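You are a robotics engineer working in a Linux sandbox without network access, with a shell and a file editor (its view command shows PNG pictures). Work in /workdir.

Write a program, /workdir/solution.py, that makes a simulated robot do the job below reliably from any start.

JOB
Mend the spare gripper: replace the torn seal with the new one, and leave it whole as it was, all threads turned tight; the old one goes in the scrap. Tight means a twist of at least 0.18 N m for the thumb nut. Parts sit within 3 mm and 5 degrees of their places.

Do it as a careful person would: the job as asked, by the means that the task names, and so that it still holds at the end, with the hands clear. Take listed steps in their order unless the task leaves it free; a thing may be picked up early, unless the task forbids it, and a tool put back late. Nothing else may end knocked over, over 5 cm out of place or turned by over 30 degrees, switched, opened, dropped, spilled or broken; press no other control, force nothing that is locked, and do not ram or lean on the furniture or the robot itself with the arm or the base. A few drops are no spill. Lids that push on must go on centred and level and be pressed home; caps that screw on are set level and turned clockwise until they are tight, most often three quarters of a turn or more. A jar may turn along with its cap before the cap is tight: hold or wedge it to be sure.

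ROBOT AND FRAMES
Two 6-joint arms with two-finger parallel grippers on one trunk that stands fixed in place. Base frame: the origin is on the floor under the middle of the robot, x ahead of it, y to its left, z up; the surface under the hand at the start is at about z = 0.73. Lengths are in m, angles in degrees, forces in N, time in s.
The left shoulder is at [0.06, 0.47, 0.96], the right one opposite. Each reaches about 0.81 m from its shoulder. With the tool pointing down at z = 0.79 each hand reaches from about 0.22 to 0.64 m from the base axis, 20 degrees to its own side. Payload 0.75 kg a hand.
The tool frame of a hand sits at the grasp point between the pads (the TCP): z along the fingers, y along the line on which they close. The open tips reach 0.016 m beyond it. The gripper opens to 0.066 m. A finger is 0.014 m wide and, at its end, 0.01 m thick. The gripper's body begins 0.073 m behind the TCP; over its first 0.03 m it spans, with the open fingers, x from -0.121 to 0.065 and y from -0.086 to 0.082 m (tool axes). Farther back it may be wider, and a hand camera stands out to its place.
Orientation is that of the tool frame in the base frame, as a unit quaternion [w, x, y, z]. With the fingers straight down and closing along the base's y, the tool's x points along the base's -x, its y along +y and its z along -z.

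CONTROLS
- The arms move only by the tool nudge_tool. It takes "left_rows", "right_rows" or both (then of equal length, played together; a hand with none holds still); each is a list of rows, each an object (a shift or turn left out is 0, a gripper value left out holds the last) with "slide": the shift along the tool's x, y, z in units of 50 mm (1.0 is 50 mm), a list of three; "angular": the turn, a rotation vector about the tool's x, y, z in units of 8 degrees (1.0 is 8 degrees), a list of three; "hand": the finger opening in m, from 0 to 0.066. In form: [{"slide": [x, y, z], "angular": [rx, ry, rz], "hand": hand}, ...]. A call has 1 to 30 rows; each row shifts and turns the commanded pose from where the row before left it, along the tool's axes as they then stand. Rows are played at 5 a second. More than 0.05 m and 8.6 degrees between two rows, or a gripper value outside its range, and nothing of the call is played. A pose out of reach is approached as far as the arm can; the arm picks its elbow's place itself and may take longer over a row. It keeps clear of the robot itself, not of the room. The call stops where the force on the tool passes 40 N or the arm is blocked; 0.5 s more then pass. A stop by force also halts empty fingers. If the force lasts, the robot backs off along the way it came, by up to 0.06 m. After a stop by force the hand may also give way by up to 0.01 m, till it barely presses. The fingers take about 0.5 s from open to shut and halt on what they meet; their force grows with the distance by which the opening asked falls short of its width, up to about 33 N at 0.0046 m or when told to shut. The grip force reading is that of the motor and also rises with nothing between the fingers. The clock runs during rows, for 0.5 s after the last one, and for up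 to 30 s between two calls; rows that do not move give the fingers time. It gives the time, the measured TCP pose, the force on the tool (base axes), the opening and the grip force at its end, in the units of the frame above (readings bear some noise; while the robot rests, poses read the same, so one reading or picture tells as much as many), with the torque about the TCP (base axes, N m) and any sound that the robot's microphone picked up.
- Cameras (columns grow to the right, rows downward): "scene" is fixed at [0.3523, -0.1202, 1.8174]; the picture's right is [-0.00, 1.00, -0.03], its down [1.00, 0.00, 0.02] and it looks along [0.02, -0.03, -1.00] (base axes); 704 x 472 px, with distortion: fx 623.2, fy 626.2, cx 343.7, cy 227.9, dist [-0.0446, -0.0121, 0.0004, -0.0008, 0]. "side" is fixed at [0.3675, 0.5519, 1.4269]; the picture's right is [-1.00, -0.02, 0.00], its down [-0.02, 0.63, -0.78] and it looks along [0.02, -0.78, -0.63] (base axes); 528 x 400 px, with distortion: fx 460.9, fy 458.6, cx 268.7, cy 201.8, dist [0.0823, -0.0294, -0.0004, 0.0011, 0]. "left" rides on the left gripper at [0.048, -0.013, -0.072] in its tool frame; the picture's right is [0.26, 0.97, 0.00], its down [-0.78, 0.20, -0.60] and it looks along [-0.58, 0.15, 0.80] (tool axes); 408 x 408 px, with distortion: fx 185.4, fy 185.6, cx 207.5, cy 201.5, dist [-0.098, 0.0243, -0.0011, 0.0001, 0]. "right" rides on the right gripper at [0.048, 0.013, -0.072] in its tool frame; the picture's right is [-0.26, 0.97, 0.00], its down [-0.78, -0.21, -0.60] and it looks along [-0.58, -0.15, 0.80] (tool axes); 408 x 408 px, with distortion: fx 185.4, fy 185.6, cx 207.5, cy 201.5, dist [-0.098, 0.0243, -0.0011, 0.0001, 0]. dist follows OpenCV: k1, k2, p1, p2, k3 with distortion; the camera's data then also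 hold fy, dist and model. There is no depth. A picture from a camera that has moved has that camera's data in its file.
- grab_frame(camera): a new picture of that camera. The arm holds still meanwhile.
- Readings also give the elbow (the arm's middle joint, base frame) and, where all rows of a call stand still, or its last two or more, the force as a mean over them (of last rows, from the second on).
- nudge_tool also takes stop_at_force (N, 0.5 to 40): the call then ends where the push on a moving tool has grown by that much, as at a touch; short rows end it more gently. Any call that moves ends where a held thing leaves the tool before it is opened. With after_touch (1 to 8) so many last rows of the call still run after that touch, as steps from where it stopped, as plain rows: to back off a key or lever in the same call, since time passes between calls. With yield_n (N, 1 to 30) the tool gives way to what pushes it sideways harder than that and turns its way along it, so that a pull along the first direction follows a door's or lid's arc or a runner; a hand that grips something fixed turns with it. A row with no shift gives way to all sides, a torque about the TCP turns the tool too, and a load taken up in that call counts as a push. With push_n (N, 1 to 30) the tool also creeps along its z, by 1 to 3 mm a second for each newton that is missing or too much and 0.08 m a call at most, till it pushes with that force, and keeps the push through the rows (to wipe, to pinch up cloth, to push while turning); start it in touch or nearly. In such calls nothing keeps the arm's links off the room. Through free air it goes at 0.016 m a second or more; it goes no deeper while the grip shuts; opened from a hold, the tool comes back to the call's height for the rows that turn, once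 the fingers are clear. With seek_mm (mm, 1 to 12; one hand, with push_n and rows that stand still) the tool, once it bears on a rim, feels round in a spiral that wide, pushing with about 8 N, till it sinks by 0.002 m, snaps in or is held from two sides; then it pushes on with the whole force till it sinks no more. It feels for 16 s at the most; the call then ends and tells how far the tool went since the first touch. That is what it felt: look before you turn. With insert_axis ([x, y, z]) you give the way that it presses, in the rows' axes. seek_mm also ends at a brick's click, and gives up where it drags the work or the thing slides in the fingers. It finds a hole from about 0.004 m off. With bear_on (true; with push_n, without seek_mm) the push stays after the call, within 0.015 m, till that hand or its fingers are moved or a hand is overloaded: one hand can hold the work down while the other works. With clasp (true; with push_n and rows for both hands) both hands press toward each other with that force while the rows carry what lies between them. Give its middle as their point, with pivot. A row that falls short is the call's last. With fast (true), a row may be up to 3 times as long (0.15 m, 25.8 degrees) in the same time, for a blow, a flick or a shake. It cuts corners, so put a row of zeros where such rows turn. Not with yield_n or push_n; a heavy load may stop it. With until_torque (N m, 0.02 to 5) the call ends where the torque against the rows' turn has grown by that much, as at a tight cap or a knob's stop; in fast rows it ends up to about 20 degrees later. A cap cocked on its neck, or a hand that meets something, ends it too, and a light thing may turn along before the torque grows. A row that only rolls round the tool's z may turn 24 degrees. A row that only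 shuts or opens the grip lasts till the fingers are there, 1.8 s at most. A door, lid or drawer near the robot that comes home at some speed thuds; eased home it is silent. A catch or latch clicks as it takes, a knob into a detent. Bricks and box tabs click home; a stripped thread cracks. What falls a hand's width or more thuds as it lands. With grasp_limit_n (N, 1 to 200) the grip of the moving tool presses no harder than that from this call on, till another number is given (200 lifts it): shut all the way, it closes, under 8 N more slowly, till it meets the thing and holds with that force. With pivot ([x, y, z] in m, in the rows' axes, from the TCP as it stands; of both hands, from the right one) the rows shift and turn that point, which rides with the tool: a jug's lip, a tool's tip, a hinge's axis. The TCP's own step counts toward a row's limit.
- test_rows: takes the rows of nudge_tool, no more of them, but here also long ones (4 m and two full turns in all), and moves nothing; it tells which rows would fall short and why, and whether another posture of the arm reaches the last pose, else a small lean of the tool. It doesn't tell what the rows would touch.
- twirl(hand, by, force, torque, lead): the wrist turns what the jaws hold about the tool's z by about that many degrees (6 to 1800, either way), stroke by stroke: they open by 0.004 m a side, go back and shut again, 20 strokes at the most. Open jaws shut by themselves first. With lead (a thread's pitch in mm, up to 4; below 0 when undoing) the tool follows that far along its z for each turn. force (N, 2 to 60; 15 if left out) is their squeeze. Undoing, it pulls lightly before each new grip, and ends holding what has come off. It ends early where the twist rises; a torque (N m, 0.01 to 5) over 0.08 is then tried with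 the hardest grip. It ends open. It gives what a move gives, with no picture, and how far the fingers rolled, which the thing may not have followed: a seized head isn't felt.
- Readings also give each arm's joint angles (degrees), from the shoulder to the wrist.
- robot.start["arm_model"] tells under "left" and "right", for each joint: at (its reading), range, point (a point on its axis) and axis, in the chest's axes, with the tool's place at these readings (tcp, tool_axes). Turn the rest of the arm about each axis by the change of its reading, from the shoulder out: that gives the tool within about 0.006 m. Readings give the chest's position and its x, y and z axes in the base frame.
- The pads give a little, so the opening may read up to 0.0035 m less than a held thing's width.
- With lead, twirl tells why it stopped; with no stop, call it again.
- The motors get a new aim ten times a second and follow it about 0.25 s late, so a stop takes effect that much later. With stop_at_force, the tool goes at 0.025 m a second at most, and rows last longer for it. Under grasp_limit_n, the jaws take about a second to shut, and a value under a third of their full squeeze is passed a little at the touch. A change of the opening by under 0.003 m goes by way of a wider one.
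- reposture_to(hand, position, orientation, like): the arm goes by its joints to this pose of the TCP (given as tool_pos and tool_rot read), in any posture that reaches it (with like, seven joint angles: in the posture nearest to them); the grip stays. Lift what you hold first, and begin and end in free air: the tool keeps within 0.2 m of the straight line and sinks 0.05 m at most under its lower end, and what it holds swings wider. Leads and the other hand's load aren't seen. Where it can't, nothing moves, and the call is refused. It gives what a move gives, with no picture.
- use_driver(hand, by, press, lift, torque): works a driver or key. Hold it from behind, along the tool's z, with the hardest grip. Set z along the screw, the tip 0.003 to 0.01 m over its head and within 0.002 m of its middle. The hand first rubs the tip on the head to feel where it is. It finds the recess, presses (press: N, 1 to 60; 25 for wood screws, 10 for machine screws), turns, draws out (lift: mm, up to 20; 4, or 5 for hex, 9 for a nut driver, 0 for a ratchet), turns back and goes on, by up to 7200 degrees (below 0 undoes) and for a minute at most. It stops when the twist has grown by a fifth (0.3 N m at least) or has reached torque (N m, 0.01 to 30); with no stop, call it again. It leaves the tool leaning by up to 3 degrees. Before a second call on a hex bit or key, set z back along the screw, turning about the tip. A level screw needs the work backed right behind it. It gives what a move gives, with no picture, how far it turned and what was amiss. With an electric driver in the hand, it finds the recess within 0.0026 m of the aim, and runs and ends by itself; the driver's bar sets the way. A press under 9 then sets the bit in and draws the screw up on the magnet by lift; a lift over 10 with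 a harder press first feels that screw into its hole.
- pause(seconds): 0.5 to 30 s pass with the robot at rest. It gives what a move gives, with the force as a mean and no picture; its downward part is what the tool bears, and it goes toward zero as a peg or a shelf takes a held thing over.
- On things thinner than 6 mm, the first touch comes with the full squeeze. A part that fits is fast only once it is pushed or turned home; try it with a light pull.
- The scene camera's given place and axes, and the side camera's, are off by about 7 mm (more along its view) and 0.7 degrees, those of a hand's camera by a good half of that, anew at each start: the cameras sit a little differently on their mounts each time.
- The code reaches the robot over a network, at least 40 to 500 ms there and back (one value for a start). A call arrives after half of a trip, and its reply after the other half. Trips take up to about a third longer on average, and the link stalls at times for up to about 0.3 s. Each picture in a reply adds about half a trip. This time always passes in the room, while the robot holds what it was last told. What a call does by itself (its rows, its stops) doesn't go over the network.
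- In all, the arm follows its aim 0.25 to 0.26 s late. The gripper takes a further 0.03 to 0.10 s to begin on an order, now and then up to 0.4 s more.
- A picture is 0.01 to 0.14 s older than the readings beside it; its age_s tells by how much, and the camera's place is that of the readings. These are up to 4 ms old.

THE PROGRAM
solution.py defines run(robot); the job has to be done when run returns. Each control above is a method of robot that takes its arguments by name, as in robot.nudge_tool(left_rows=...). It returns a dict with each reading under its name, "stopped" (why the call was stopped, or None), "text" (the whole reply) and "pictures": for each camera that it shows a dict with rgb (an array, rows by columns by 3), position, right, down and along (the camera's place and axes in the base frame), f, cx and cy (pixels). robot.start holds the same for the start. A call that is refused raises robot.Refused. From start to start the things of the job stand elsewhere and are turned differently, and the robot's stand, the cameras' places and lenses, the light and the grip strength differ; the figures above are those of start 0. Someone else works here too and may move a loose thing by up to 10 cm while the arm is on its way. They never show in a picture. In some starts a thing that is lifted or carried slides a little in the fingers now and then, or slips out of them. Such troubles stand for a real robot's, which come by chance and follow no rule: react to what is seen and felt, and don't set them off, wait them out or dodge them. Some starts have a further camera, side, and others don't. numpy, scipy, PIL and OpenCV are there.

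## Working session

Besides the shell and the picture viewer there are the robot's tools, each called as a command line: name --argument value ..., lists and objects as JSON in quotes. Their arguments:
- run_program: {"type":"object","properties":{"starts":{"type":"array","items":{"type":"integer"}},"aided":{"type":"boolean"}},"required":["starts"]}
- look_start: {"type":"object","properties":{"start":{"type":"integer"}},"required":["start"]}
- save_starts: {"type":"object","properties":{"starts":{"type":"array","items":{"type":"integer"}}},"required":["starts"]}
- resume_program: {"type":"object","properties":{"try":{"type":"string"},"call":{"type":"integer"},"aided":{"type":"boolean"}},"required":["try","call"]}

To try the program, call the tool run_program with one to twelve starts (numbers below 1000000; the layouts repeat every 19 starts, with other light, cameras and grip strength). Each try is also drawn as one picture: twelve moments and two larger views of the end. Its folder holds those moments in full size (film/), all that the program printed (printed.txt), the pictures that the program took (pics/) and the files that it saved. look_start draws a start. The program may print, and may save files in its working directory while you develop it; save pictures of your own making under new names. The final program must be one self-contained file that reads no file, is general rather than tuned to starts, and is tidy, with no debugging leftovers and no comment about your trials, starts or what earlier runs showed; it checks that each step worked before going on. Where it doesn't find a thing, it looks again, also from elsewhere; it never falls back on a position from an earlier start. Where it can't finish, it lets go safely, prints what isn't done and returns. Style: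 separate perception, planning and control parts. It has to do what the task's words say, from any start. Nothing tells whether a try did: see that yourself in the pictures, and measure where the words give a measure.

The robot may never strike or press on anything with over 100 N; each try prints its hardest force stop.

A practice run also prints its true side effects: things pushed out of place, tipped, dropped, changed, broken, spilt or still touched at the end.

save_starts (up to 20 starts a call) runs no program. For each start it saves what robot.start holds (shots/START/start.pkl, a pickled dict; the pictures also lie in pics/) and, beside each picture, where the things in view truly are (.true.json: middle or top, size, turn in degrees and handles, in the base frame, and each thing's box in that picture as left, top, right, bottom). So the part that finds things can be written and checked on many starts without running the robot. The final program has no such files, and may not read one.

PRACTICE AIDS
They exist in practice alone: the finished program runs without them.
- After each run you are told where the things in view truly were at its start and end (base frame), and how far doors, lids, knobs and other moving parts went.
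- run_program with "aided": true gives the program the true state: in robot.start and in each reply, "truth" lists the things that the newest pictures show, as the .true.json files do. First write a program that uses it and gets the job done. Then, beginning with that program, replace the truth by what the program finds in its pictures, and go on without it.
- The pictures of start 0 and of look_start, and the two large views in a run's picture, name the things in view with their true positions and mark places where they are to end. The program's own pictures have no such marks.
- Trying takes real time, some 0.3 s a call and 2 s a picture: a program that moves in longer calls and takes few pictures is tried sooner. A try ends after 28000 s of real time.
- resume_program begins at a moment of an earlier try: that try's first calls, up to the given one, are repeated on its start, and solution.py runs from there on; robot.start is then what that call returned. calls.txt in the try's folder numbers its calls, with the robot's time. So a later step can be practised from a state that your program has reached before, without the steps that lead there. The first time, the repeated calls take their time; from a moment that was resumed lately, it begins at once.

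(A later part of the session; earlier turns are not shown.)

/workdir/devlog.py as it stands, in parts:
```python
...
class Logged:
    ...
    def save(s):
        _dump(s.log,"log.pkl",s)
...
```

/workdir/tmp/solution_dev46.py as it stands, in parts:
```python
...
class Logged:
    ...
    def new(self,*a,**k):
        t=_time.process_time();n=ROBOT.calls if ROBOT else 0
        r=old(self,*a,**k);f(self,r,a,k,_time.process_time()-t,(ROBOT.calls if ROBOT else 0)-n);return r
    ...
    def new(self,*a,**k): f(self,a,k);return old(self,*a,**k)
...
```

View /workdir/runs/061_start193/film.png

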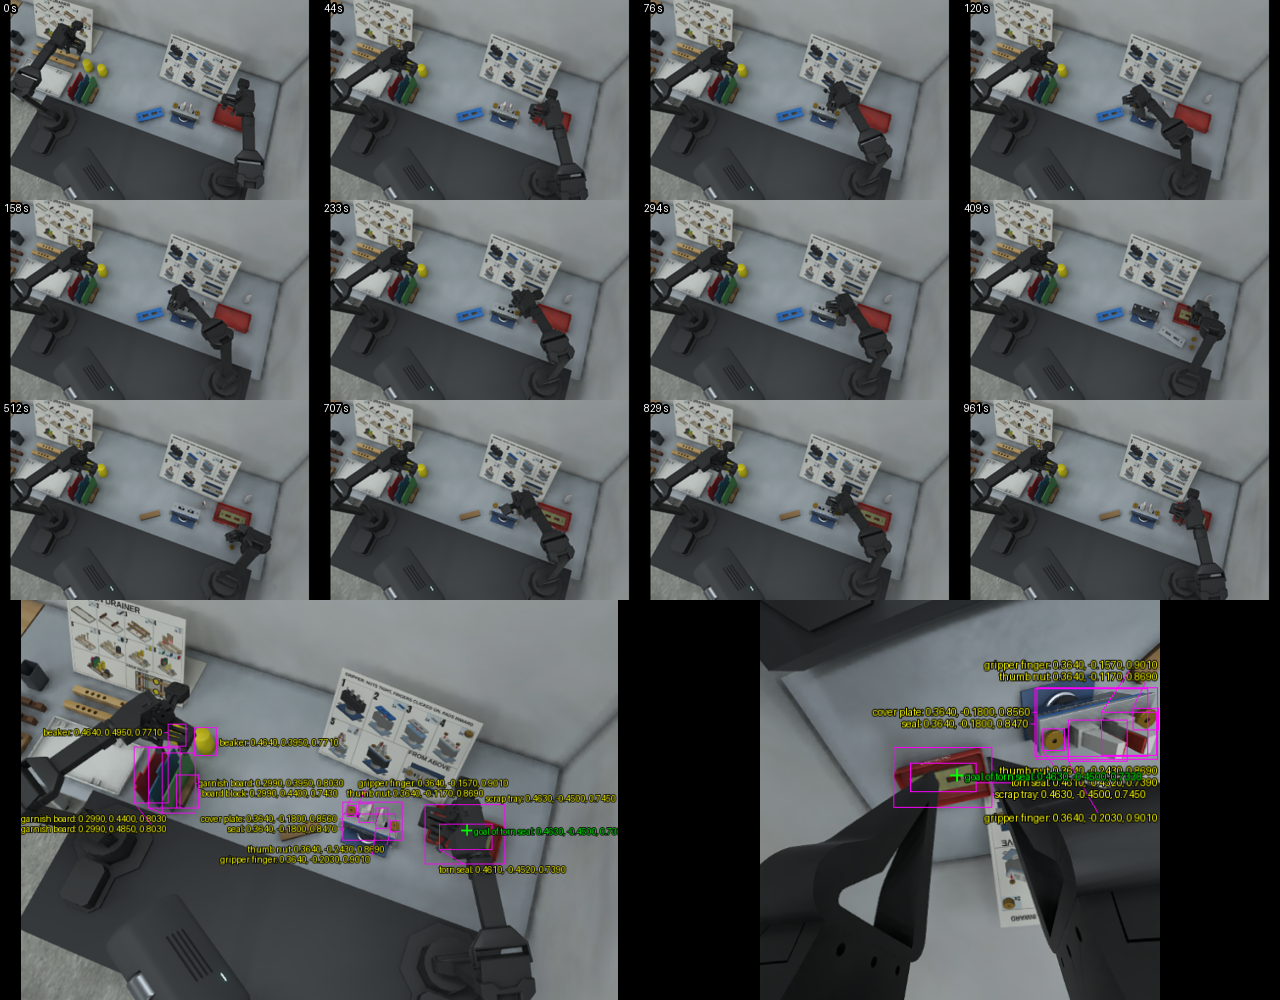

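```bash
cd /workdir && python - <<'E'
from PIL import Image, ImageDraw
import glob
W=Image.new('RGB',(4*408,3*408))
for i,s in enumerate(range(186,198)):
    fs=sorted(f for f in glob.glob(f'runs/061_start{s}/pics/*.png') if 'right' in f or 'left' in f)
    im=Image.open(fs[-1]).convert('RGB'); ImageDraw.Draw(im).text((4,4),f'{s} {fs[-1].split("/")[-1]}',fill=(255,255,0))
    W.paste(im,((i%4)*408,(i//4)*408))
W.save('tmp/m.png')
E
grep -n -i "torque\|TIGHT" solution.py | cut -c1-160
```

```text
1837:    kind, base, tight = thing.kind, bench.height_of(thing), Terrain(bench, thing, 0.0)
1838:    barriers = np.where(bench.inland, tight.height if base > BODY_UNDER else tight.floor, np.inf) + bench.level
1999:        """The torque that resists a clockwise roll."""
2141:SNUG, FIRM, TIGHT = 0.12, 0.23, 0.31                     # N m beyond the wrist's own friction
2390:        """Turns a nut on till it is tight and stays so under a new grip, since jaws that rub somewhere feel like a
2391:        tight nut too. One that binds too soon is turned back, to be started anew."""
2392:        idle, bound, tight = [], -np.inf, False
2394:            if not count or tight or arm.q[5] > STROKE - 15 * DEG:
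2398:            stopped = arm.roll(min(STROKE - before, angle * DEG), rate * DEG, until_torque=SNUG)
2402:            tight = stopped and self.draws_tight(arm, np.clip(np.median(idle), 0.03, 0.1) if idle else 0.1)
2403:            if tight and again:
2407:            bound = nut.turned if tight else bound
2408:        raise Trouble("a thumb nut does not get tight")
2411:    def draws_tight(arm, friction):
2418:            if twist > TIGHT or (peak > FIRM and twist < peak - SNUG):
2424:    def tighten(self, plan):
2555:            return hands.tighten(plan)
```

View /workdir/tmp/m.png

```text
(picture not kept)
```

```bash
cd /workdir && sed -n '2370,2622p' solution.py
```

```text
        T = pose((self.bench.stand @ nut.seat)[:3, 3] + (0, 0, NUT_GRIP), arm.tool[:3, :3])
        arm.settle(T, across=2.5 * MM, height=1.5 * MM, tries=2, free=False)
        arm.roll(roll - arm.q[5])
        if abs(arm.grip(0) - 2 * NUT_RADIUS) > 3.5 * MM:
            raise Trouble("the jaws did not close well on the thumb nut")

    def unscrew(self, arm, nut):
        """Turns a nut back till it follows a light pull; returns the tool's pose from before that pull."""
        for _ in range(20):
            self.regrip(arm, nut, STROKE)
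            arm.roll(-2 * STROKE)
            nut.turned -= STROKE - arm.q[5]
            if nut.turned < -0.05 * NUT_THREAD:
                nut.fast, nut.turned, before = False, 0.0, arm.tool
                arm.sink(-8 * MM)
                if arm.tool[2, 3] - before[2, 3] > 2 * MM:
                    return before
        raise Trouble("a thumb nut does not come off")

    def screw_down(self, arm, nut):
        """Turns a nut on till it is tight and stays so under a new grip, since jaws that rub somewhere feel like a
        tight nut too. One that binds too soon is turned back, to be started anew."""
        idle, bound, tight = [], -np.inf, False
        for count in range(50):
            if not count or tight or arm.q[5] > STROKE - 15 * DEG:
                self.regrip(arm, nut, -STROKE)
            before, again = arm.q[5], nut.turned - bound < 50 * DEG
            angle, rate = (60, 3) if again else (200, 8)
            stopped = arm.roll(min(STROKE - before, angle * DEG), rate * DEG, until_torque=SNUG)
            nut.turned += arm.q[5] - before
            if not stopped:
                idle.append(arm.twist)
            tight = stopped and self.draws_tight(arm, np.clip(np.median(idle), 0.03, 0.1) if idle else 0.1)
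            if tight and again:
                if nut.turned < 0.7 * NUT_THREAD:
                    arm.glide((self.unscrew(arm, nut), GENTLE), free=False)
                return
            bound = nut.turned if tight else bound
        raise Trouble("a thumb nut does not get tight")

    @staticmethod
    def draws_tight(arm, friction):
        """Turns on in small steps; true if the twist grows to the full, or if the jaws slip round at nearly that."""
        peak = 0
        for count in range(20):
            arm.roll(3 * DEG)
            twist = arm.twist - friction
            peak = max(peak, twist)
            if twist > TIGHT or (peak > FIRM and twist < peak - SNUG):
                return True
            if arm.q[5] > STROKE + 8 * DEG or (count > 2 and twist < SNUG / 2):
                break
        return False

    def tighten(self, plan):
        arm, nut = plan.arm, plan.hold.thing
        self.reach(plan)
        self.screw_down(arm, nut)
        arm.relax(NUT_CLEAR)
        arm.glide((backed(arm.tool, hover_height(plan.hold)), CAREFUL))
        if not nut.turned:
            raise Trouble("a thumb nut did not start straight")
        nut.fast = True
        self.eyes.sight_stand(arm.look())

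    def recover(self, trouble):
        """After a step that failed: puts down what is still held and backs away with open jaws."""
        for arm in self.arms:
            hold = arm.held
            if hold and not isinstance(trouble, Slipped):
                arm.relax()
                terrain, kind = Terrain(self.bench), hold.thing.kind
                for rest in kind.rests:
                    goals = table_goals(self.bench, hold.thing, self.arms[0], arm, terrain, rest, arm.tool[:3, 3])
                    goal, _ = best_goal(arm, hold, arm.tool, goals, terrain)
                    if goal is not None:
                        return self.set_down(arm, goal)
                room = terrain.clearance(arm.tool, loaded_points(arm, arm.width))
                arm.glide((shift(z=-max(room, 0)) @ arm.tool, CAREFUL), free=False)
            if hold:
                self.bench.lose(hold.thing, arm.tool[:3, 3])
                arm.held = None
            if Terrain(self.bench).clearance(arm.tool, hand_points(arm.width)) < 15 * MM or hold:
                arm.relax(min(OPEN, max(arm.width, 20 * MM) + 10 * MM))
                arm.glide((backed(arm.tool, 40 * MM), CAREFUL), free=False)


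def clicked(arm):
    """Whether a catch was heard to take, and not to come undone since."""
    return arm.heard.rfind("snap") > arm.heard.rfind("pop")


# ----------------------------------------------------------------------------
# The job
# ----------------------------------------------------------------------------

class Job:
    """Takes the spare gripper apart, changes its seal and puts it together again."""

    ATTEMPTS = 24

    def __init__(self, robot):
        start, sides = robot.start, ("right", "left")
        chest = pose(start["chest position"], Rotation.from_matrix(np.array(start["chest axes"]).T).as_matrix())
        linkages = {side: Linkage(start["arm_model"][side], chest) for side in sides}
        calibration = Calibration(linkages, {side: linkages[side].angles(reading_pose(start, side)) for side in sides})
        self.robot, self.bench = robot, Bench(calibration)
        self.arms = [Arm(robot, side, linkages[side], calibration) for side in sides]
        self.hands = Hands(self.bench, self.arms)
        bench = self.bench
        self.steps = [*((thing, "table") for thing in (*bench.fingers, *bench.nuts, bench.plate)), (bench.torn, "tray"),
                      *((thing, "seat") for thing in (bench.seal, bench.plate, *bench.nuts, *bench.fingers))]

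    def survey(self):
        """Finds the spare gripper, calibrates both hands on it, finds the tray and the new seal and maps the table."""
        bench = self.bench
        views = [self.calibrate_camera(arm) for arm in self.arms] + self.find_stand()
        self.arms.sort(key=lambda arm: np.linalg.norm(arm.linkage.shoulder - bench.stand[:3, 3]))
        views += self.calibrate_arms()
        self.spot(bench.tray, views, -0.2)
        self.spot(bench.seal, views[::-1], 0.2)
        for view in views:
            if view.arm is self.arms[0]:
                self.hands.eyes.sight_tray(view)
        T = bench.where(bench.seal)
        bench.note(bench.seal, upright((*T[:2, 3], bench.level + BLOCK_HIGH), yaw_of(T)))
        bench.chart(view.top(bench.level) for view in views)
        reserve_spots(bench, *self.arms)

    def calibrate_camera(self, arm):
        """Takes a hand home and finds where its camera sits; returns the view from there."""
        first = View(arm, self.robot.start["pictures"][arm.side])
        arm.glide((home_of(arm), CRUISE), opening=OPEN)
        view = arm.look()
        arm.mount = fit_mount(arm, [first, view])
        return view

    def find_stand(self):
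        """Looks down on the table from one place after another till the spare gripper shows; returns the views."""
        views = []
        for x, y in ((0.33, -0.15), (0.33, 0.15), (0.42, -0.2), (0.42, 0.2), (0.3, 0), (0.4, -0.4), (0.4, 0.4)):
            arm = self.arms[y > 0]
            self.hands.go_home(self.arms[y <= 0])
            arm.glide((upright((x, y, TABLE + 0.33)) @ FLIP, CRUISE))
            views.append(arm.look())
            if self.hands.eyes.sight_stand(views[-1]):
                return views
        raise Missing("the spare gripper cannot be found")

    def calibrate_arms(self):
        """Looks at the spare gripper twice with each hand; returns the views."""
        (worker, helper), views = self.arms, []
        for arm, aside, height, yaw in ((worker, (-0.02, -0.03), 0.28, 90), (worker, (-0.02, 0.03), 0.28, -90),
                                        (helper, (0, 0), 0.3, 0), (helper, (-0.06, 0.05), 0.26, 25)):
            view = self.hands.look_at(arm, self.bench.stand[:3, 3] + (*aside, 0), height, yaw * DEG)
            if view:
                self.hands.eyes.sight_stand(view)
                views.append(view)
        return views

    def spot(self, thing, views, aside):
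        """Finds a thing in one of the views, or else goes looking for it, first that far beside the spare gripper."""
        for view in views:
            T = self.hands.eyes.search(view, thing, view.camera[:3, 3], 0.35)
            if T is not None:
                return self.bench.note(thing, T)
        thing.last_seen = self.bench.stand[:3, 3] + (0, aside, 0)
        self.hands.find(thing)

    def arrived(self, thing, destination):
        if destination == "seat":
            return thing.seated and thing.fast
        if thing.seated:
            return False
        if destination == "tray":
            return self.bench.in_tray(thing) == 1
        return self.bench.height_of(thing) < 12 * MM and self.bench.in_tray(thing) == 0

    def advance(self, thing, destination):
        """Makes one move toward the destination."""
        hands = self.hands
        plan = plan_move(self.bench, self.arms, thing, destination)
        if plan is None:
            return self.dislodge(thing)
        if destination == "seat" and thing.seated and thing.kind is NUT:
            return hands.tighten(plan)
        hands.take(plan)
        if not plan.final:
            hands.set_down(plan.arm, plan.goal)
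        elif destination == "tray":
            hands.scrap(plan.arm, plan.goal)
        else:
            hands.fit(plan.arm, plan.goal)

    def dislodge(self, thing):
        """Makes room round a thing that cannot be taken: pulls off a finger, to push it into the open with."""
        bench = self.bench
        for finger in bench.fingers:
            if finger.seated and finger is not thing:
                self.steps.append((finger, "seat"))
                return self.advance(finger, "table")
        push = plan_push(bench, self.arms, thing)
        bench.pare()
        if not push:
            thing.tried.append(bench.where(thing))
            bench.lose(thing, bench.where(thing)[:3, 3])
            raise Trouble(f"there is no way to take the {thing.name}")
        self.hands.push(thing, *push)

    def bring(self, thing, destination):
        """Gets a thing to the table, into the tray or fast on its seat, in as many moves as it takes."""
        trouble = None
        for _ in range(self.ATTEMPTS):
            try:
                if trouble:
                    self.hands.recover(trouble)
                trouble = None
                for wanted in (self.bench.tray, *self.bench.fingers, thing):
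                    if self.bench.where(wanted) is None:
                        self.hands.find(wanted)
                if self.arrived(thing, destination):
                    return
                self.advance(thing, destination)
            except (Trouble, self.robot.Refused) as error:
                print("trying again:", error)
                trouble = error
        raise Trouble(f"the {thing.name} could not be brought to the {destination}")

    def mend(self):
        self.survey()
        while self.steps:
            self.bring(*self.steps[0])
            self.steps.pop(0)

    def withdraw(self, trouble):
        """Lets go of what is still held and takes the hands clear, as far as they can go."""
        for move in (partial(self.hands.recover, trouble), *(partial(self.hands.go_home, arm) for arm in self.arms)):
            try:
                move()
            except (Trouble, self.robot.Refused) as error:
                print("while withdrawing:", error)


def run(robot):
    job, trouble = Job(robot), None
    try:
        job.mend()
    except Exception as error:                           # whatever went wrong, the hands still have to let go
        trouble = error
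        print("stopped:", error)
    job.withdraw(trouble)
    for thing, destination in job.steps:
        print(f"not done: {thing.name} to the {destination}")
```

run_program --starts '[198,199,200,201,202,203,204,205,206,207,208,209]' --aided false

```text
start 198: the program ran to its end; ended at 993 s after 410 calls; force stops 0; side effects: none; picture: runs/062_start198/film.png
truly, at the start (base frame, m): seal middle [0.448, 0.038, 0.749], turned -63.0 degrees; cover plate middle [0.414, -0.13, 0.856], turned -90.0 degrees; thumb nut middle [0.414, -0.067, 0.869], turned -90.0 degrees; gripper finger middle [0.414, -0.107, 0.901], turned -90.0 degrees; thumb nut middle [0.414, -0.193, 0.869], turned -90.0 degrees; gripper finger middle [0.414, -0.153, 0.901], turned 90.0 degrees; torn seal middle [0.414, -0.13, 0.847], turned -90.0 degrees; scrap top [0.389, -0.281, 0.733], turned -21.0 degrees; scrap tray middle [0.389, -0.281, 0.745], turned -21.0 degrees; seal block middle [0.448, 0.038, 0.737], turned -63.0 degrees
truly, at the end (base frame, m): seal middle [0.413, -0.13, 0.847], turned -90.0 degrees; cover plate middle [0.414, -0.131, 0.856], turned -90.0 degrees; thumb nut middle [0.414, -0.067, 0.869], turned -99.0 degrees; gripper finger middle [0.414, -0.107, 0.901], turned -90.0 degrees; thumb nut middle [0.414, -0.193, 0.869], turned 47.0 degrees; gripper finger middle [0.414, -0.153, 0.901], turned 91.0 degrees; torn seal middle [0.388, -0.28, 0.739], turned 161.0 degrees; scrap top [0.393, -0.282, 0.733], turned -16.0 degrees; scrap tray middle [0.393, -0.282, 0.745], turned -16.0 degrees

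start 199: the program ran to its end; ended at 1059 s after 418 calls; force stops 0; side effects: none; picture: runs/062_start199/film.png
truly, at the start (base frame, m): seal middle [0.362, 0.076, 0.749], turned -78.0 degrees; cover plate middle [0.414, -0.13, 0.856], turned -90.0 degrees; thumb nut middle [0.414, -0.067, 0.869], turned -90.0 degrees; gripper finger middle [0.414, -0.107, 0.901], turned -90.0 degrees; thumb nut middle [0.414, -0.193, 0.869], turned -90.0 degrees; gripper finger middle [0.414, -0.153, 0.901], turned 90.0 degrees; torn seal middle [0.414, -0.13, 0.847], turned -90.0 degrees; scrap top [0.504, -0.4, 0.733], turned -90.0 degrees; seal block middle [0.362, 0.076, 0.737], turned -78.0 degrees; leaflet middle [0.668, -0.013, 0.863], turned -93.0 degrees; scrap tray middle [0.504, -0.4, 0.745], turned -90.0 degrees
truly, at the end (base frame, m): seal middle [0.414, -0.129, 0.847], turned -90.0 degrees; cover plate middle [0.414, -0.129, 0.856], turned -90.0 degrees; thumb nut middle [0.414, -0.067, 0.869], turned -125.0 degrees; gripper finger middle [0.414, -0.107, 0.901], turned -89.0 degrees; thumb nut middle [0.414, -0.193, 0.869], turned -128.0 degrees; gripper finger middle [0.414, -0.153, 0.901], turned 91.0 degrees; torn seal middle [0.505, -0.399, 0.739], turned -91.0 degrees; scrap top [0.507, -0.399, 0.733], turned -90.0 degrees; board block middle [0.349, 0.49, 0.743], turned -90.0 degrees; beaker middle [0.514, 0.445, 0.771], turned 90.0 degrees; scrap tray middle [0.507, -0.399, 0.745], turned -90.0 degrees; seal block middle [0.363, 0.076, 0.737], turned -78.0 degrees
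trying again: the new seal slipped out of the jaws

start 200: the program ran to its end; ended at 932 s after 403 calls; force stops 0; side effects: none; picture: runs/062_start200/film.png
truly, at the start (base frame, m): seal middle [0.369, 0.078, 0.749], turned -100.0 degrees; cover plate middle [0.364, -0.13, 0.856], turned -90.0 degrees; thumb nut middle [0.364, -0.067, 0.869], turned -90.0 degrees; gripper finger middle [0.364, -0.107, 0.901], turned -90.0 degrees; thumb nut middle [0.364, -0.193, 0.869], turned -90.0 degrees; gripper finger middle [0.364, -0.153, 0.901], turned 90.0 degrees; torn seal middle [0.364, -0.13, 0.847], turned -90.0 degrees; scrap top [0.454, -0.4, 0.733], turned -90.0 degrees; seal block middle [0.369, 0.078, 0.737], turned -100.0 degrees; leaflet middle [0.638, -0.073, 0.863], turned -87.0 degrees; scrap tray middle [0.454, -0.4, 0.745], turned -90.0 degrees
truly, at the end (base frame, m): seal middle [0.364, -0.129, 0.847], turned -90.0 degrees; cover plate middle [0.363, -0.13, 0.856], turned -90.0 degrees; thumb nut middle [0.364, -0.067, 0.869], turned -90.0 degrees; gripper finger middle [0.364, -0.107, 0.901], turned -89.0 degrees; thumb nut middle [0.364, -0.193, 0.869], turned -127.0 degrees; gripper finger middle [0.364, -0.153, 0.901], turned 91.0 degrees; torn seal middle [0.459, -0.399, 0.739], turned -90.0 degrees; scrap top [0.458, -0.4, 0.733], turned -90.0 degrees; garnish board middle [0.299, 0.445, 0.803], turned 0.0 degrees; board block middle [0.299, 0.49, 0.743], turned -90.0 degrees; beaker middle [0.464, 0.445, 0.771], turned 90.0 degrees; scrap tray middle [0.458, -0.4, 0.745], turned -90.0 degrees; seal block middle [0.369, 0.078, 0.737], turned -100.0 degrees
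trying again: the new seal slipped out of the jaws

start 201: the program ran to its end; ended at 981 s after 415 calls; force stops 0; side effects: none; picture: runs/062_start201/film.png
truly, at the start (base frame, m): seal middle [0.324, 0.02, 0.749], turned -110.0 degrees; cover plate middle [0.364, -0.13, 0.856], turned -90.0 degrees; thumb nut middle [0.364, -0.067, 0.869], turned -90.0 degrees; gripper finger middle [0.364, -0.107, 0.901], turned -90.0 degrees; thumb nut middle [0.364, -0.193, 0.869], turned -90.0 degrees; gripper finger middle [0.364, -0.153, 0.901], turned 90.0 degrees; torn seal middle [0.364, -0.13, 0.847], turned -90.0 degrees; scrap top [0.454, -0.4, 0.733], turned -90.0 degrees; seal block middle [0.324, 0.02, 0.737], turned -110.0 degrees; scrap tray middle [0.454, -0.4, 0.745], turned -90.0 degrees; leaflet middle [0.636, -0.017, 0.863], turned -83.0 degrees
truly, at the end (base frame, m): seal middle [0.363, -0.13, 0.847], turned -90.0 degrees; cover plate middle [0.363, -0.13, 0.856], turned -90.0 degrees; thumb nut middle [0.364, -0.067, 0.869], turned -90.0 degrees; gripper finger middle [0.364, -0.107, 0.901], turned -90.0 degrees; thumb nut middle [0.364, -0.193, 0.869], turned -123.0 degrees; gripper finger middle [0.364, -0.153, 0.901], turned 90.0 degrees; torn seal middle [0.458, -0.4, 0.739], turned -91.0 degrees; scrap top [0.46, -0.4, 0.733], turned -90.0 degrees; garnish board middle [0.299, 0.445, 0.803], turned 0.0 degrees; garnish board middle [0.299, 0.49, 0.803], turned 0.0 degrees; beaker middle [0.464, 0.445, 0.771], turned 90.0 degrees; scrap tray middle [0.46, -0.4, 0.745], turned -90.0 degrees; beaker middle [0.464, 0.545, 0.771], turned 90.0 degrees

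start 202: the program ran to its end; ended at 1011 s after 412 calls; force stops 0; side effects: none; picture: runs/062_start202/film.png
truly, at the start (base frame, m): seal middle [0.354, 0.119, 0.749], turned -78.0 degrees; cover plate middle [0.364, -0.13, 0.856], turned -90.0 degrees; thumb nut middle [0.364, -0.067, 0.869], turned -90.0 degrees; gripper finger middle [0.364, -0.107, 0.901], turned -90.0 degrees; thumb nut middle [0.364, -0.193, 0.869], turned -90.0 degrees; gripper finger middle [0.364, -0.153, 0.901], turned 90.0 degrees; torn seal middle [0.364, -0.13, 0.847], turned -90.0 degrees; scrap top [0.454, -0.4, 0.733], turned -90.0 degrees; seal block middle [0.354, 0.119, 0.737], turned -78.0 degrees; scrap tray middle [0.454, -0.4, 0.745], turned -90.0 degrees; leaflet middle [0.645, -0.199, 0.863], turned -87.0 degrees
truly, at the end (base frame, m): seal middle [0.364, -0.13, 0.847], turned -90.0 degrees; cover plate middle [0.363, -0.129, 0.856], turned -90.0 degrees; thumb nut middle [0.364, -0.067, 0.869], turned 38.0 degrees; gripper finger middle [0.364, -0.107, 0.901], turned -89.0 degrees; thumb nut middle [0.364, -0.193, 0.869], turned 20.0 degrees; gripper finger middle [0.364, -0.153, 0.901], turned 91.0 degrees; torn seal middle [0.464, -0.401, 0.739], turned -91.0 degrees; scrap top [0.463, -0.4, 0.733], turned -90.0 degrees; garnish board middle [0.299, 0.445, 0.803], turned 0.0 degrees; garnish board middle [0.299, 0.49, 0.803], turned 0.0 degrees; garnish board middle [0.299, 0.535, 0.803], turned 0.0 degrees; beaker middle [0.464, 0.445, 0.771], turned 90.0 degrees; board block middle [0.299, 0.49, 0.743], turned -90.0 degrees; scrap tray middle [0.463, -0.4, 0.745], turned -90.0 degrees; beaker middle [0.464, 0.545, 0.771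], turned 90.0 degrees; seal block middle [0.354, 0.119, 0.737], turned -78.0 degrees

start 203: the program ran to its end; ended at 1070 s after 440 calls; force stops 0; side effects: none; picture: runs/062_start203/film.png
truly, at the start (base frame, m): seal middle [0.469, 0.1, 0.749], turned -60.0 degrees; cover plate middle [0.414, -0.13, 0.856], turned -90.0 degrees; thumb nut middle [0.414, -0.067, 0.869], turned -90.0 degrees; gripper finger middle [0.414, -0.107, 0.901], turned -90.0 degrees; thumb nut middle [0.414, -0.193, 0.869], turned -90.0 degrees; gripper finger middle [0.414, -0.153, 0.901], turned 90.0 degrees; torn seal middle [0.414, -0.13, 0.847], turned -90.0 degrees; scrap top [0.504, -0.4, 0.733], turned -90.0 degrees; seal block middle [0.469, 0.1, 0.737], turned -60.0 degrees; scrap tray middle [0.504, -0.4, 0.745], turned -90.0 degrees; leaflet middle [0.698, -0.176, 0.863], turned -96.0 degrees; garnish board middle [0.349, 0.445, 0.803], turned 0.0 degrees
truly, at the end (base frame, m): seal middle [0.413, -0.131, 0.847], turned -90.0 degrees; cover plate middle [0.413, -0.131, 0.856], turned -90.0 degrees; thumb nut middle [0.414, -0.067, 0.869], turned -102.0 degrees; gripper finger middle [0.414, -0.107, 0.901], turned -90.0 degrees; thumb nut middle [0.414, -0.193, 0.869], turned -59.0 degrees; gripper finger middle [0.414, -0.153, 0.901], turned 90.0 degrees; torn seal middle [0.509, -0.396, 0.739], turned -91.0 degrees; scrap top [0.514, -0.399, 0.733], turned -90.0 degrees; garnish board middle [0.349, 0.445, 0.803], turned 0.0 degrees; board block middle [0.349, 0.49, 0.743], turned -90.0 degrees; beaker middle [0.514, 0.445, 0.771], turned 90.0 degrees; scrap tray middle [0.514, -0.399, 0.745], turned -90.0 degrees; seal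 block middle [0.47, 0.1, 0.737], turned -60.0 degrees

start 204: the program ran to its end; ended at 981 s after 401 calls; force stops 0; side effects: none; picture: runs/062_start204/film.png
truly, at the start (base frame, m): seal middle [0.372, 0.091, 0.749], turned -115.0 degrees; cover plate middle [0.414, -0.13, 0.856], turned -90.0 degrees; thumb nut middle [0.414, -0.067, 0.869], turned -90.0 degrees; gripper finger middle [0.414, -0.107, 0.901], turned -90.0 degrees; thumb nut middle [0.414, -0.193, 0.869], turned -90.0 degrees; gripper finger middle [0.414, -0.153, 0.901], turned 90.0 degrees; torn seal middle [0.414, -0.13, 0.847], turned -90.0 degrees; scrap top [0.504, -0.4, 0.733], turned -90.0 degrees; seal block middle [0.372, 0.091, 0.737], turned -115.0 degrees; scrap tray middle [0.504, -0.4, 0.745], turned -90.0 degrees; leaflet middle [0.708, -0.165, 0.863], turned -86.0 degrees
truly, at the end (base frame, m): seal middle [0.414, -0.13, 0.847], turned -90.0 degrees; cover plate middle [0.415, -0.129, 0.856], turned -90.0 degrees; thumb nut middle [0.414, -0.067, 0.869], turned -83.0 degrees; gripper finger middle [0.414, -0.107, 0.901], turned -90.0 degrees; thumb nut middle [0.414, -0.193, 0.869], turned 171.0 degrees; gripper finger middle [0.414, -0.153, 0.901], turned 89.0 degrees; torn seal middle [0.508, -0.397, 0.739], turned -90.0 degrees; scrap top [0.51, -0.4, 0.733], turned -90.0 degrees; garnish board middle [0.349, 0.445, 0.803], turned 0.0 degrees; garnish board middle [0.349, 0.49, 0.803], turned 0.0 degrees; garnish board middle [0.349, 0.535, 0.803], turned 0.0 degrees; board block middle [0.349, 0.49, 0.743], turned -90.0 degrees; beaker middle [0.514, 0.445, 0.771], turned 90.0 degrees; scrap tray middle [0.51, -0.4, 0.745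], turned -90.0 degrees; beaker middle [0.514, 0.545, 0.771], turned 90.0 degrees; seal block middle [0.373, 0.09, 0.737], turned -115.0 degrees

start 205: the program ran to its end; ended at 1159 s after 464 calls; force stops 0; side effects: none; picture: runs/062_start205/film.png
truly, at the start (base frame, m): seal middle [0.373, 0.084, 0.749], turned -66.0 degrees; cover plate middle [0.414, -0.13, 0.856], turned -90.0 degrees; thumb nut middle [0.414, -0.067, 0.869], turned -90.0 degrees; gripper finger middle [0.414, -0.107, 0.901], turned -90.0 degrees; thumb nut middle [0.414, -0.193, 0.869], turned -90.0 degrees; gripper finger middle [0.414, -0.153, 0.901], turned 90.0 degrees; torn seal middle [0.414, -0.13, 0.847], turned -90.0 degrees; scrap top [0.504, -0.4, 0.733], turned -90.0 degrees; seal block middle [0.373, 0.084, 0.737], turned -66.0 degrees; scrap tray middle [0.504, -0.4, 0.745], turned -90.0 degrees
truly, at the end (base frame, m): seal middle [0.414, -0.13, 0.847], turned -90.0 degrees; cover plate middle [0.414, -0.129, 0.856], turned -90.0 degrees; thumb nut middle [0.414, -0.067, 0.869], turned -178.0 degrees; gripper finger middle [0.414, -0.107, 0.901], turned -89.0 degrees; thumb nut middle [0.414, -0.193, 0.869], turned -44.0 degrees; gripper finger middle [0.414, -0.153, 0.901], turned 91.0 degrees; torn seal middle [0.508, -0.398, 0.739], turned -91.0 degrees; scrap top [0.505, -0.4, 0.733], turned -90.0 degrees; scrap tray middle [0.505, -0.4, 0.745], turned -90.0 degrees; seal block middle [0.372, 0.084, 0.737], turned -66.0 degrees
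trying again: the thumb nut slipped out of the jaws
trying again: the thumb nut is not where it was
trying again: the thumb nut slipped out of the jaws
trying again: the thumb nut slipped out of the jaws
trying again: the thumb nut lies otherwise than planned

start 206: the program ran to its end; ended at 1010 s after 408 calls; force stops 0; side effects: none; picture: runs/062_start206/film.png
truly, at the start (base frame, m): seal middle [0.509, 0.111, 0.749], turned -89.0 degrees; cover plate middle [0.414, -0.13, 0.856], turned -90.0 degrees; thumb nut middle [0.414, -0.067, 0.869], turned -90.0 degrees; gripper finger middle [0.414, -0.107, 0.901], turned -90.0 degrees; thumb nut middle [0.414, -0.193, 0.869], turned -90.0 degrees; gripper finger middle [0.414, -0.153, 0.901], turned 90.0 degrees; torn seal middle [0.414, -0.13, 0.847], turned -90.0 degrees; scrap top [0.504, -0.4, 0.733], turned -90.0 degrees; seal block middle [0.509, 0.111, 0.737], turned -89.0 degrees
truly, at the end (base frame, m): seal middle [0.414, -0.131, 0.847], turned -90.0 degrees; cover plate middle [0.414, -0.13, 0.856], turned -91.0 degrees; thumb nut middle [0.414, -0.067, 0.869], turned -109.0 degrees; gripper finger middle [0.414, -0.107, 0.901], turned -90.0 degrees; thumb nut middle [0.414, -0.193, 0.869], turned -29.0 degrees; gripper finger middle [0.414, -0.153, 0.901], turned 90.0 degrees; torn seal middle [0.505, -0.399, 0.739], turned -90.0 degrees; scrap top [0.508, -0.4, 0.733], turned -90.0 degrees; garnish board middle [0.349, 0.445, 0.803], turned 0.0 degrees; garnish board middle [0.349, 0.49, 0.803], turned 0.0 degrees; garnish board middle [0.349, 0.535, 0.803], turned 0.0 degrees; board block middle [0.349, 0.49, 0.743], turned -90.0 degrees; beaker middle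 [0.514, 0.445, 0.771], turned 90.0 degrees; scrap tray middle [0.508, -0.4, 0.745], turned -90.0 degrees; beaker middle [0.514, 0.545, 0.771], turned 90.0 degrees; seal block middle [0.51, 0.111, 0.737], turned -89.0 degrees

start 207: the program ran to its end; ended at 969 s after 414 calls; force stops 0; side effects: none; picture: runs/062_start207/film.png
truly, at the start (base frame, m): seal middle [0.479, 0.078, 0.749], turned -113.0 degrees; cover plate middle [0.414, -0.13, 0.856], turned -90.0 degrees; thumb nut middle [0.414, -0.067, 0.869], turned -90.0 degrees; gripper finger middle [0.414, -0.107, 0.901], turned -90.0 degrees; thumb nut middle [0.414, -0.193, 0.869], turned -90.0 degrees; gripper finger middle [0.414, -0.153, 0.901], turned 90.0 degrees; torn seal middle [0.414, -0.13, 0.847], turned -90.0 degrees; scrap top [0.363, -0.274, 0.733], turned 144.0 degrees; seal block middle [0.479, 0.078, 0.737], turned -113.0 degrees; scrap tray middle [0.363, -0.274, 0.745], turned 144.0 degrees
truly, at the end (base frame, m): seal middle [0.414, -0.129, 0.847], turned -90.0 degrees; cover plate middle [0.413, -0.131, 0.856], turned -90.0 degrees; thumb nut middle [0.414, -0.067, 0.869], turned -123.0 degrees; gripper finger middle [0.414, -0.107, 0.901], turned -90.0 degrees; thumb nut middle [0.414, -0.193, 0.869], turned -60.0 degrees; gripper finger middle [0.414, -0.153, 0.901], turned 91.0 degrees; torn seal middle [0.373, -0.284, 0.739], turned -34.0 degrees; scrap top [0.368, -0.275, 0.733], turned 148.0 degrees; garnish board middle [0.349, 0.445, 0.803], turned 0.0 degrees; scrap tray middle [0.368, -0.275, 0.745], turned 148.0 degrees; board block middle [0.349, 0.49, 0.743], turned -90.0 degrees; beaker middle [0.514, 0.445, 0.771],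 turned 90.0 degrees; beaker middle [0.514, 0.545, 0.771], turned 90.0 degrees

start 208: the program ran to its end; ended at 1138 s after 404 calls; force stops 0; side effects: none; picture: runs/062_start208/film.png
truly, at the start (base frame, m): seal middle [0.415, 0.107, 0.749], turned -129.0 degrees; cover plate middle [0.364, -0.18, 0.856], turned -90.0 degrees; thumb nut middle [0.364, -0.117, 0.869], turned -90.0 degrees; gripper finger middle [0.364, -0.157, 0.901], turned -90.0 degrees; thumb nut middle [0.364, -0.243, 0.869], turned -90.0 degrees; gripper finger middle [0.364, -0.203, 0.901], turned 90.0 degrees; torn seal middle [0.364, -0.18, 0.847], turned -90.0 degrees; scrap top [0.454, -0.45, 0.733], turned -90.0 degrees; seal block middle [0.415, 0.107, 0.737], turned -129.0 degrees; scrap tray middle [0.454, -0.45, 0.745], turned -90.0 degrees; leaflet middle [0.672, -0.092, 0.863], turned -89.0 degrees
truly, at the end (base frame, m): seal middle [0.365, -0.179, 0.847], turned 90.0 degrees; cover plate middle [0.365, -0.18, 0.856], turned -90.0 degrees; thumb nut middle [0.364, -0.117, 0.869], turned -80.0 degrees; gripper finger middle [0.364, -0.157, 0.901], turned -89.0 degrees; thumb nut middle [0.364, -0.243, 0.869], turned -81.0 degrees; gripper finger middle [0.364, -0.203, 0.901], turned 91.0 degrees; torn seal middle [0.459, -0.45, 0.739], turned -91.0 degrees; scrap top [0.461, -0.45, 0.733], turned -90.0 degrees; garnish board middle [0.299, 0.395, 0.803], turned 0.0 degrees; board block middle [0.299, 0.44, 0.743], turned -90.0 degrees; beaker middle [0.464, 0.395, 0.771], turned 90.0 degrees; beaker middle [0.464, 0.495, 0.771], turned 90.0 degrees; scrap tray middle [0.461, -0.45, 0.745], turned -90.0 degrees; seal block middle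 [0.414, 0.107, 0.737], turned -129.0 degrees

start 209: the program ran to its end; ended at 972 s after 415 calls; force stops 0; side effects: none; picture: runs/062_start209/film.png
truly, at the start (base frame, m): seal middle [0.376, 0.017, 0.749], turned -83.0 degrees; cover plate middle [0.414, -0.13, 0.856], turned -90.0 degrees; thumb nut middle [0.414, -0.067, 0.869], turned -90.0 degrees; gripper finger middle [0.414, -0.107, 0.901], turned -90.0 degrees; thumb nut middle [0.414, -0.193, 0.869], turned -90.0 degrees; gripper finger middle [0.414, -0.153, 0.901], turned 90.0 degrees; torn seal middle [0.414, -0.13, 0.847], turned -90.0 degrees; scrap top [0.504, -0.4, 0.733], turned -90.0 degrees; garnish board middle [0.349, 0.535, 0.803], turned 0.0 degrees; garnish board middle [0.349, 0.49, 0.803], turned 0.0 degrees; beaker middle [0.514, 0.545, 0.771], turned 90.0 degrees; garnish board middle [0.349, 0.445, 0.803], turned 0.0 degrees; board block middle [0.349, 0.49, 0.743], turned -90.0 degrees; beaker middle [0.514, 0.445, 0.771], turned 90.0 degrees; leaflet middle [0.713, 0.79, 0.863], turned -90.0 degrees; scrap tray middle [0.504, -0.4, 0.745], turned -90.0 degrees
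truly, at the end (base frame, m): seal middle [0.415, -0.131, 0.847], turned -90.0 degrees; cover plate middle [0.415, -0.131, 0.856], turned -90.0 degrees; thumb nut middle [0.414, -0.067, 0.869], turned -70.0 degrees; gripper finger middle [0.414, -0.107, 0.901], turned -90.0 degrees; thumb nut middle [0.414, -0.193, 0.869], turned 31.0 degrees; gripper finger middle [0.414, -0.153, 0.901], turned 90.0 degrees; torn seal middle [0.506, -0.399, 0.739], turned -89.0 degrees; scrap top [0.502, -0.4, 0.733], turned -90.0 degrees; garnish board middle [0.349, 0.445, 0.803], turned 0.0 degrees; garnish board middle [0.349, 0.49, 0.803], turned 0.0 degrees; garnish board middle [0.349, 0.535, 0.803], turned 0.0 degrees; board block middle [0.349, 0.49, 0.743], turned -90.0 degrees; beaker middle [0.514, 0.445, 0.771], turned 90.0 degrees; scrap tray middle [0.502, -0.4, 0.745], turned -90.0 degrees; beaker middle [0.514, 0.545, 0.771], turned 90.0 degrees
trying again: the thumb nut is not where it was
```

```bash
cd /workdir && md5sum solution.py tmp/solution_061.py runs/062_start209/solution.py && for d in runs/061_start* runs/062_start*; do if [ -s $d/printed.txt ]; then echo "$d: $(sort $d/printed.txt | uniq -c | tr -s ' ' | tr '\n' '|')"; fi; done; echo "slips: $(cat runs/06[12]_start*/printed.txt | grep -c slipped) in $(grep -l slipped runs/06[12]_start*/printed.txt | wc -l) tries"; echo "not where: $(cat runs/06[12]_start*/printed.txt | grep -c 'not where')"; echo "unfinished: $(cat runs/06[12]_start*/printed.txt | grep -c -E 'not done|stopped')"; python - <<'E'
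from PIL import Image, ImageDraw
import glob
W=Image.new('RGB',(4*408,3*408))
for i,s in enumerate(range(198,210)):
    fs=sorted(f for f in glob.glob(f'runs/062_start{s}/pics/*.png') if 'right' in f or 'left' in f)
    im=Image.open(fs[-1]).convert('RGB'); ImageDraw.Draw(im).text((4,4),f'{s} {fs[-1].split("/")[-1]}',fill=(255,255,0))
    W.paste(im,((i%4)*408,(i//4)*408))
W.save('tmp/m.png')
E
```

```text
c2de849007a23d4b82f9740a12273256  solution.py
c2de849007a23d4b82f9740a12273256  tmp/solution_061.py
c2de849007a23d4b82f9740a12273256  runs/062_start209/solution.py
runs/061_start186:  2 trying again: the thumb nut slipped out of the jaws|
runs/061_start191:  1 trying again: the new seal lies otherwise than planned| 2 trying again: the new seal slipped out of the jaws|
runs/061_start192:  1 trying again: the thumb nut is not where it was|
runs/061_start194:  1 trying again: the new seal is not where it was| 1 trying again: the new seal slipped out of the jaws| 1 trying again: the thumb nut slipped out of the jaws|
runs/061_start195:  1 trying again: the new seal is not where it was|
runs/062_start199:  1 trying again: the new seal slipped out of the jaws|
runs/062_start200:  1 trying again: the new seal slipped out of the jaws|
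runs/062_start205:  1 trying again: the thumb nut is not where it was| 1 trying again: the thumb nut lies otherwise than planned| 3 trying again: the thumb nut slipped out of the jaws|
runs/062_start209:  1 trying again: the thumb nut is not where it was|
slips: 11 in 6 tries
not where: 5
unfinished: 0
```

View /workdir/tmp/m.png

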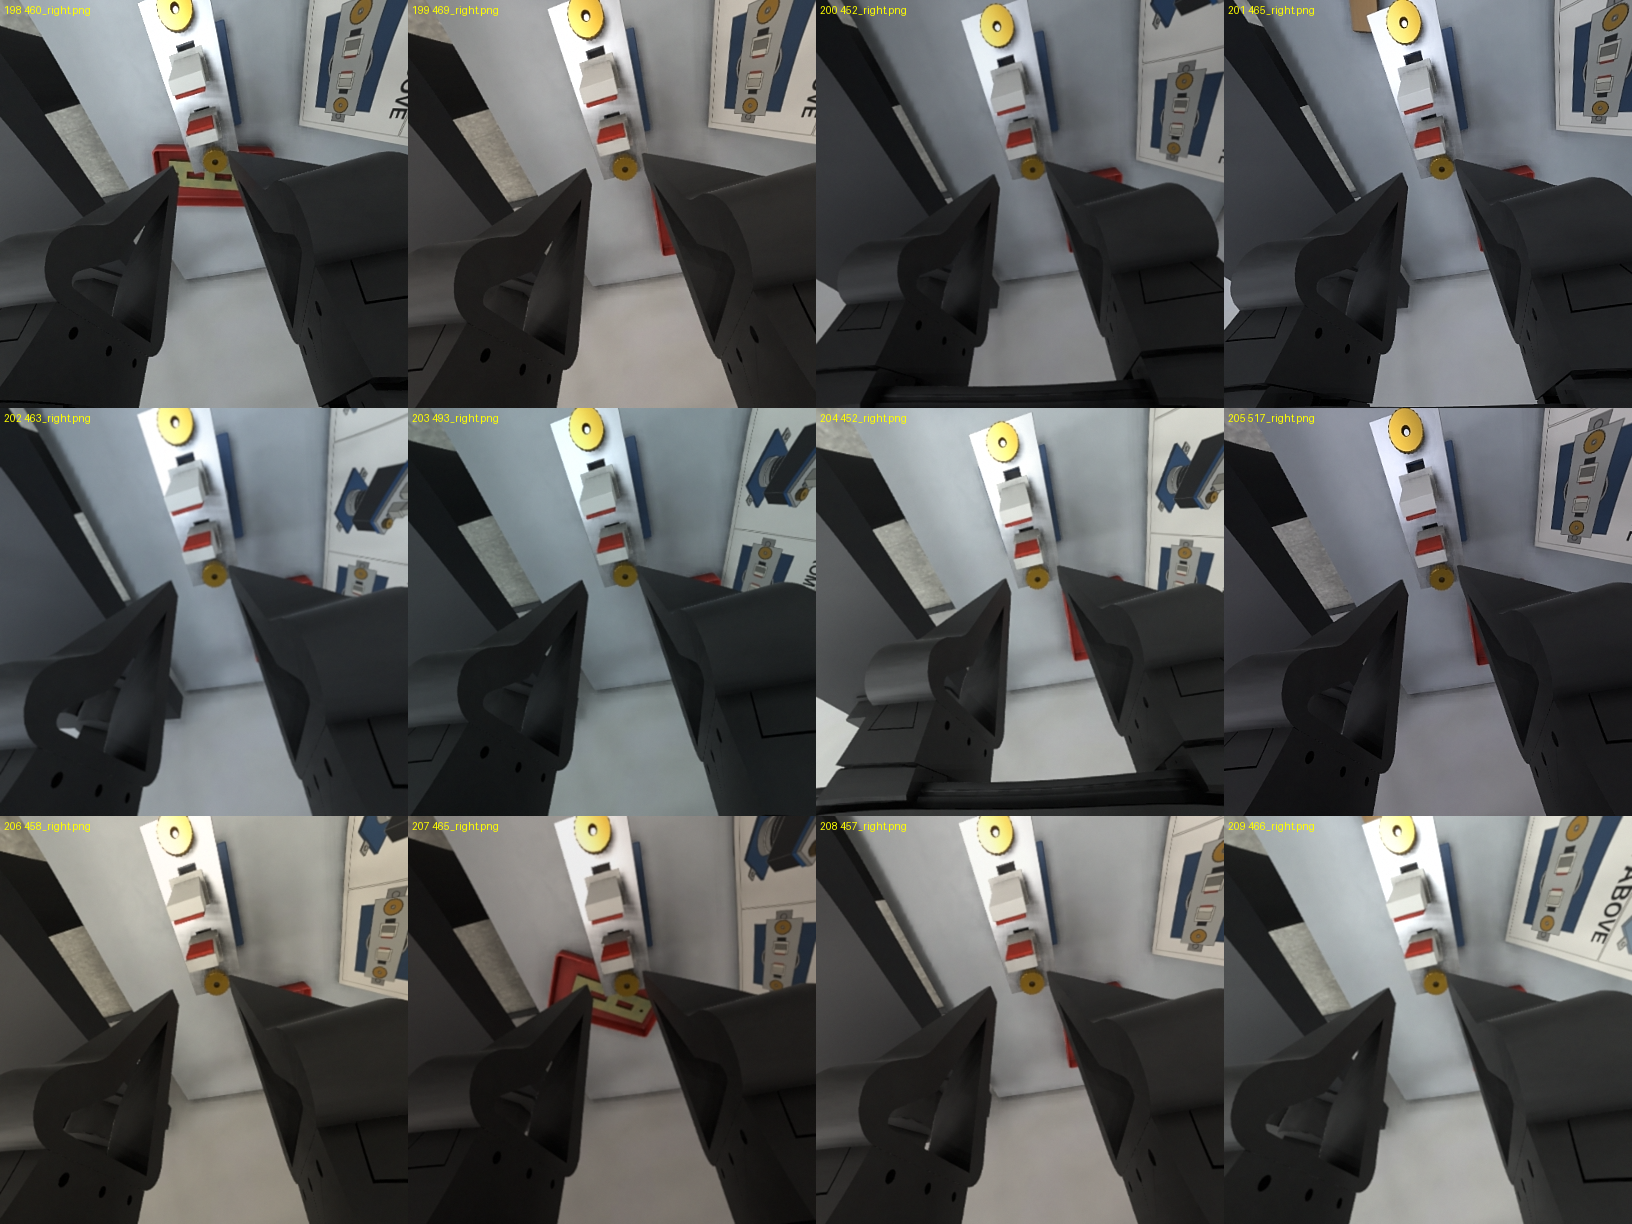

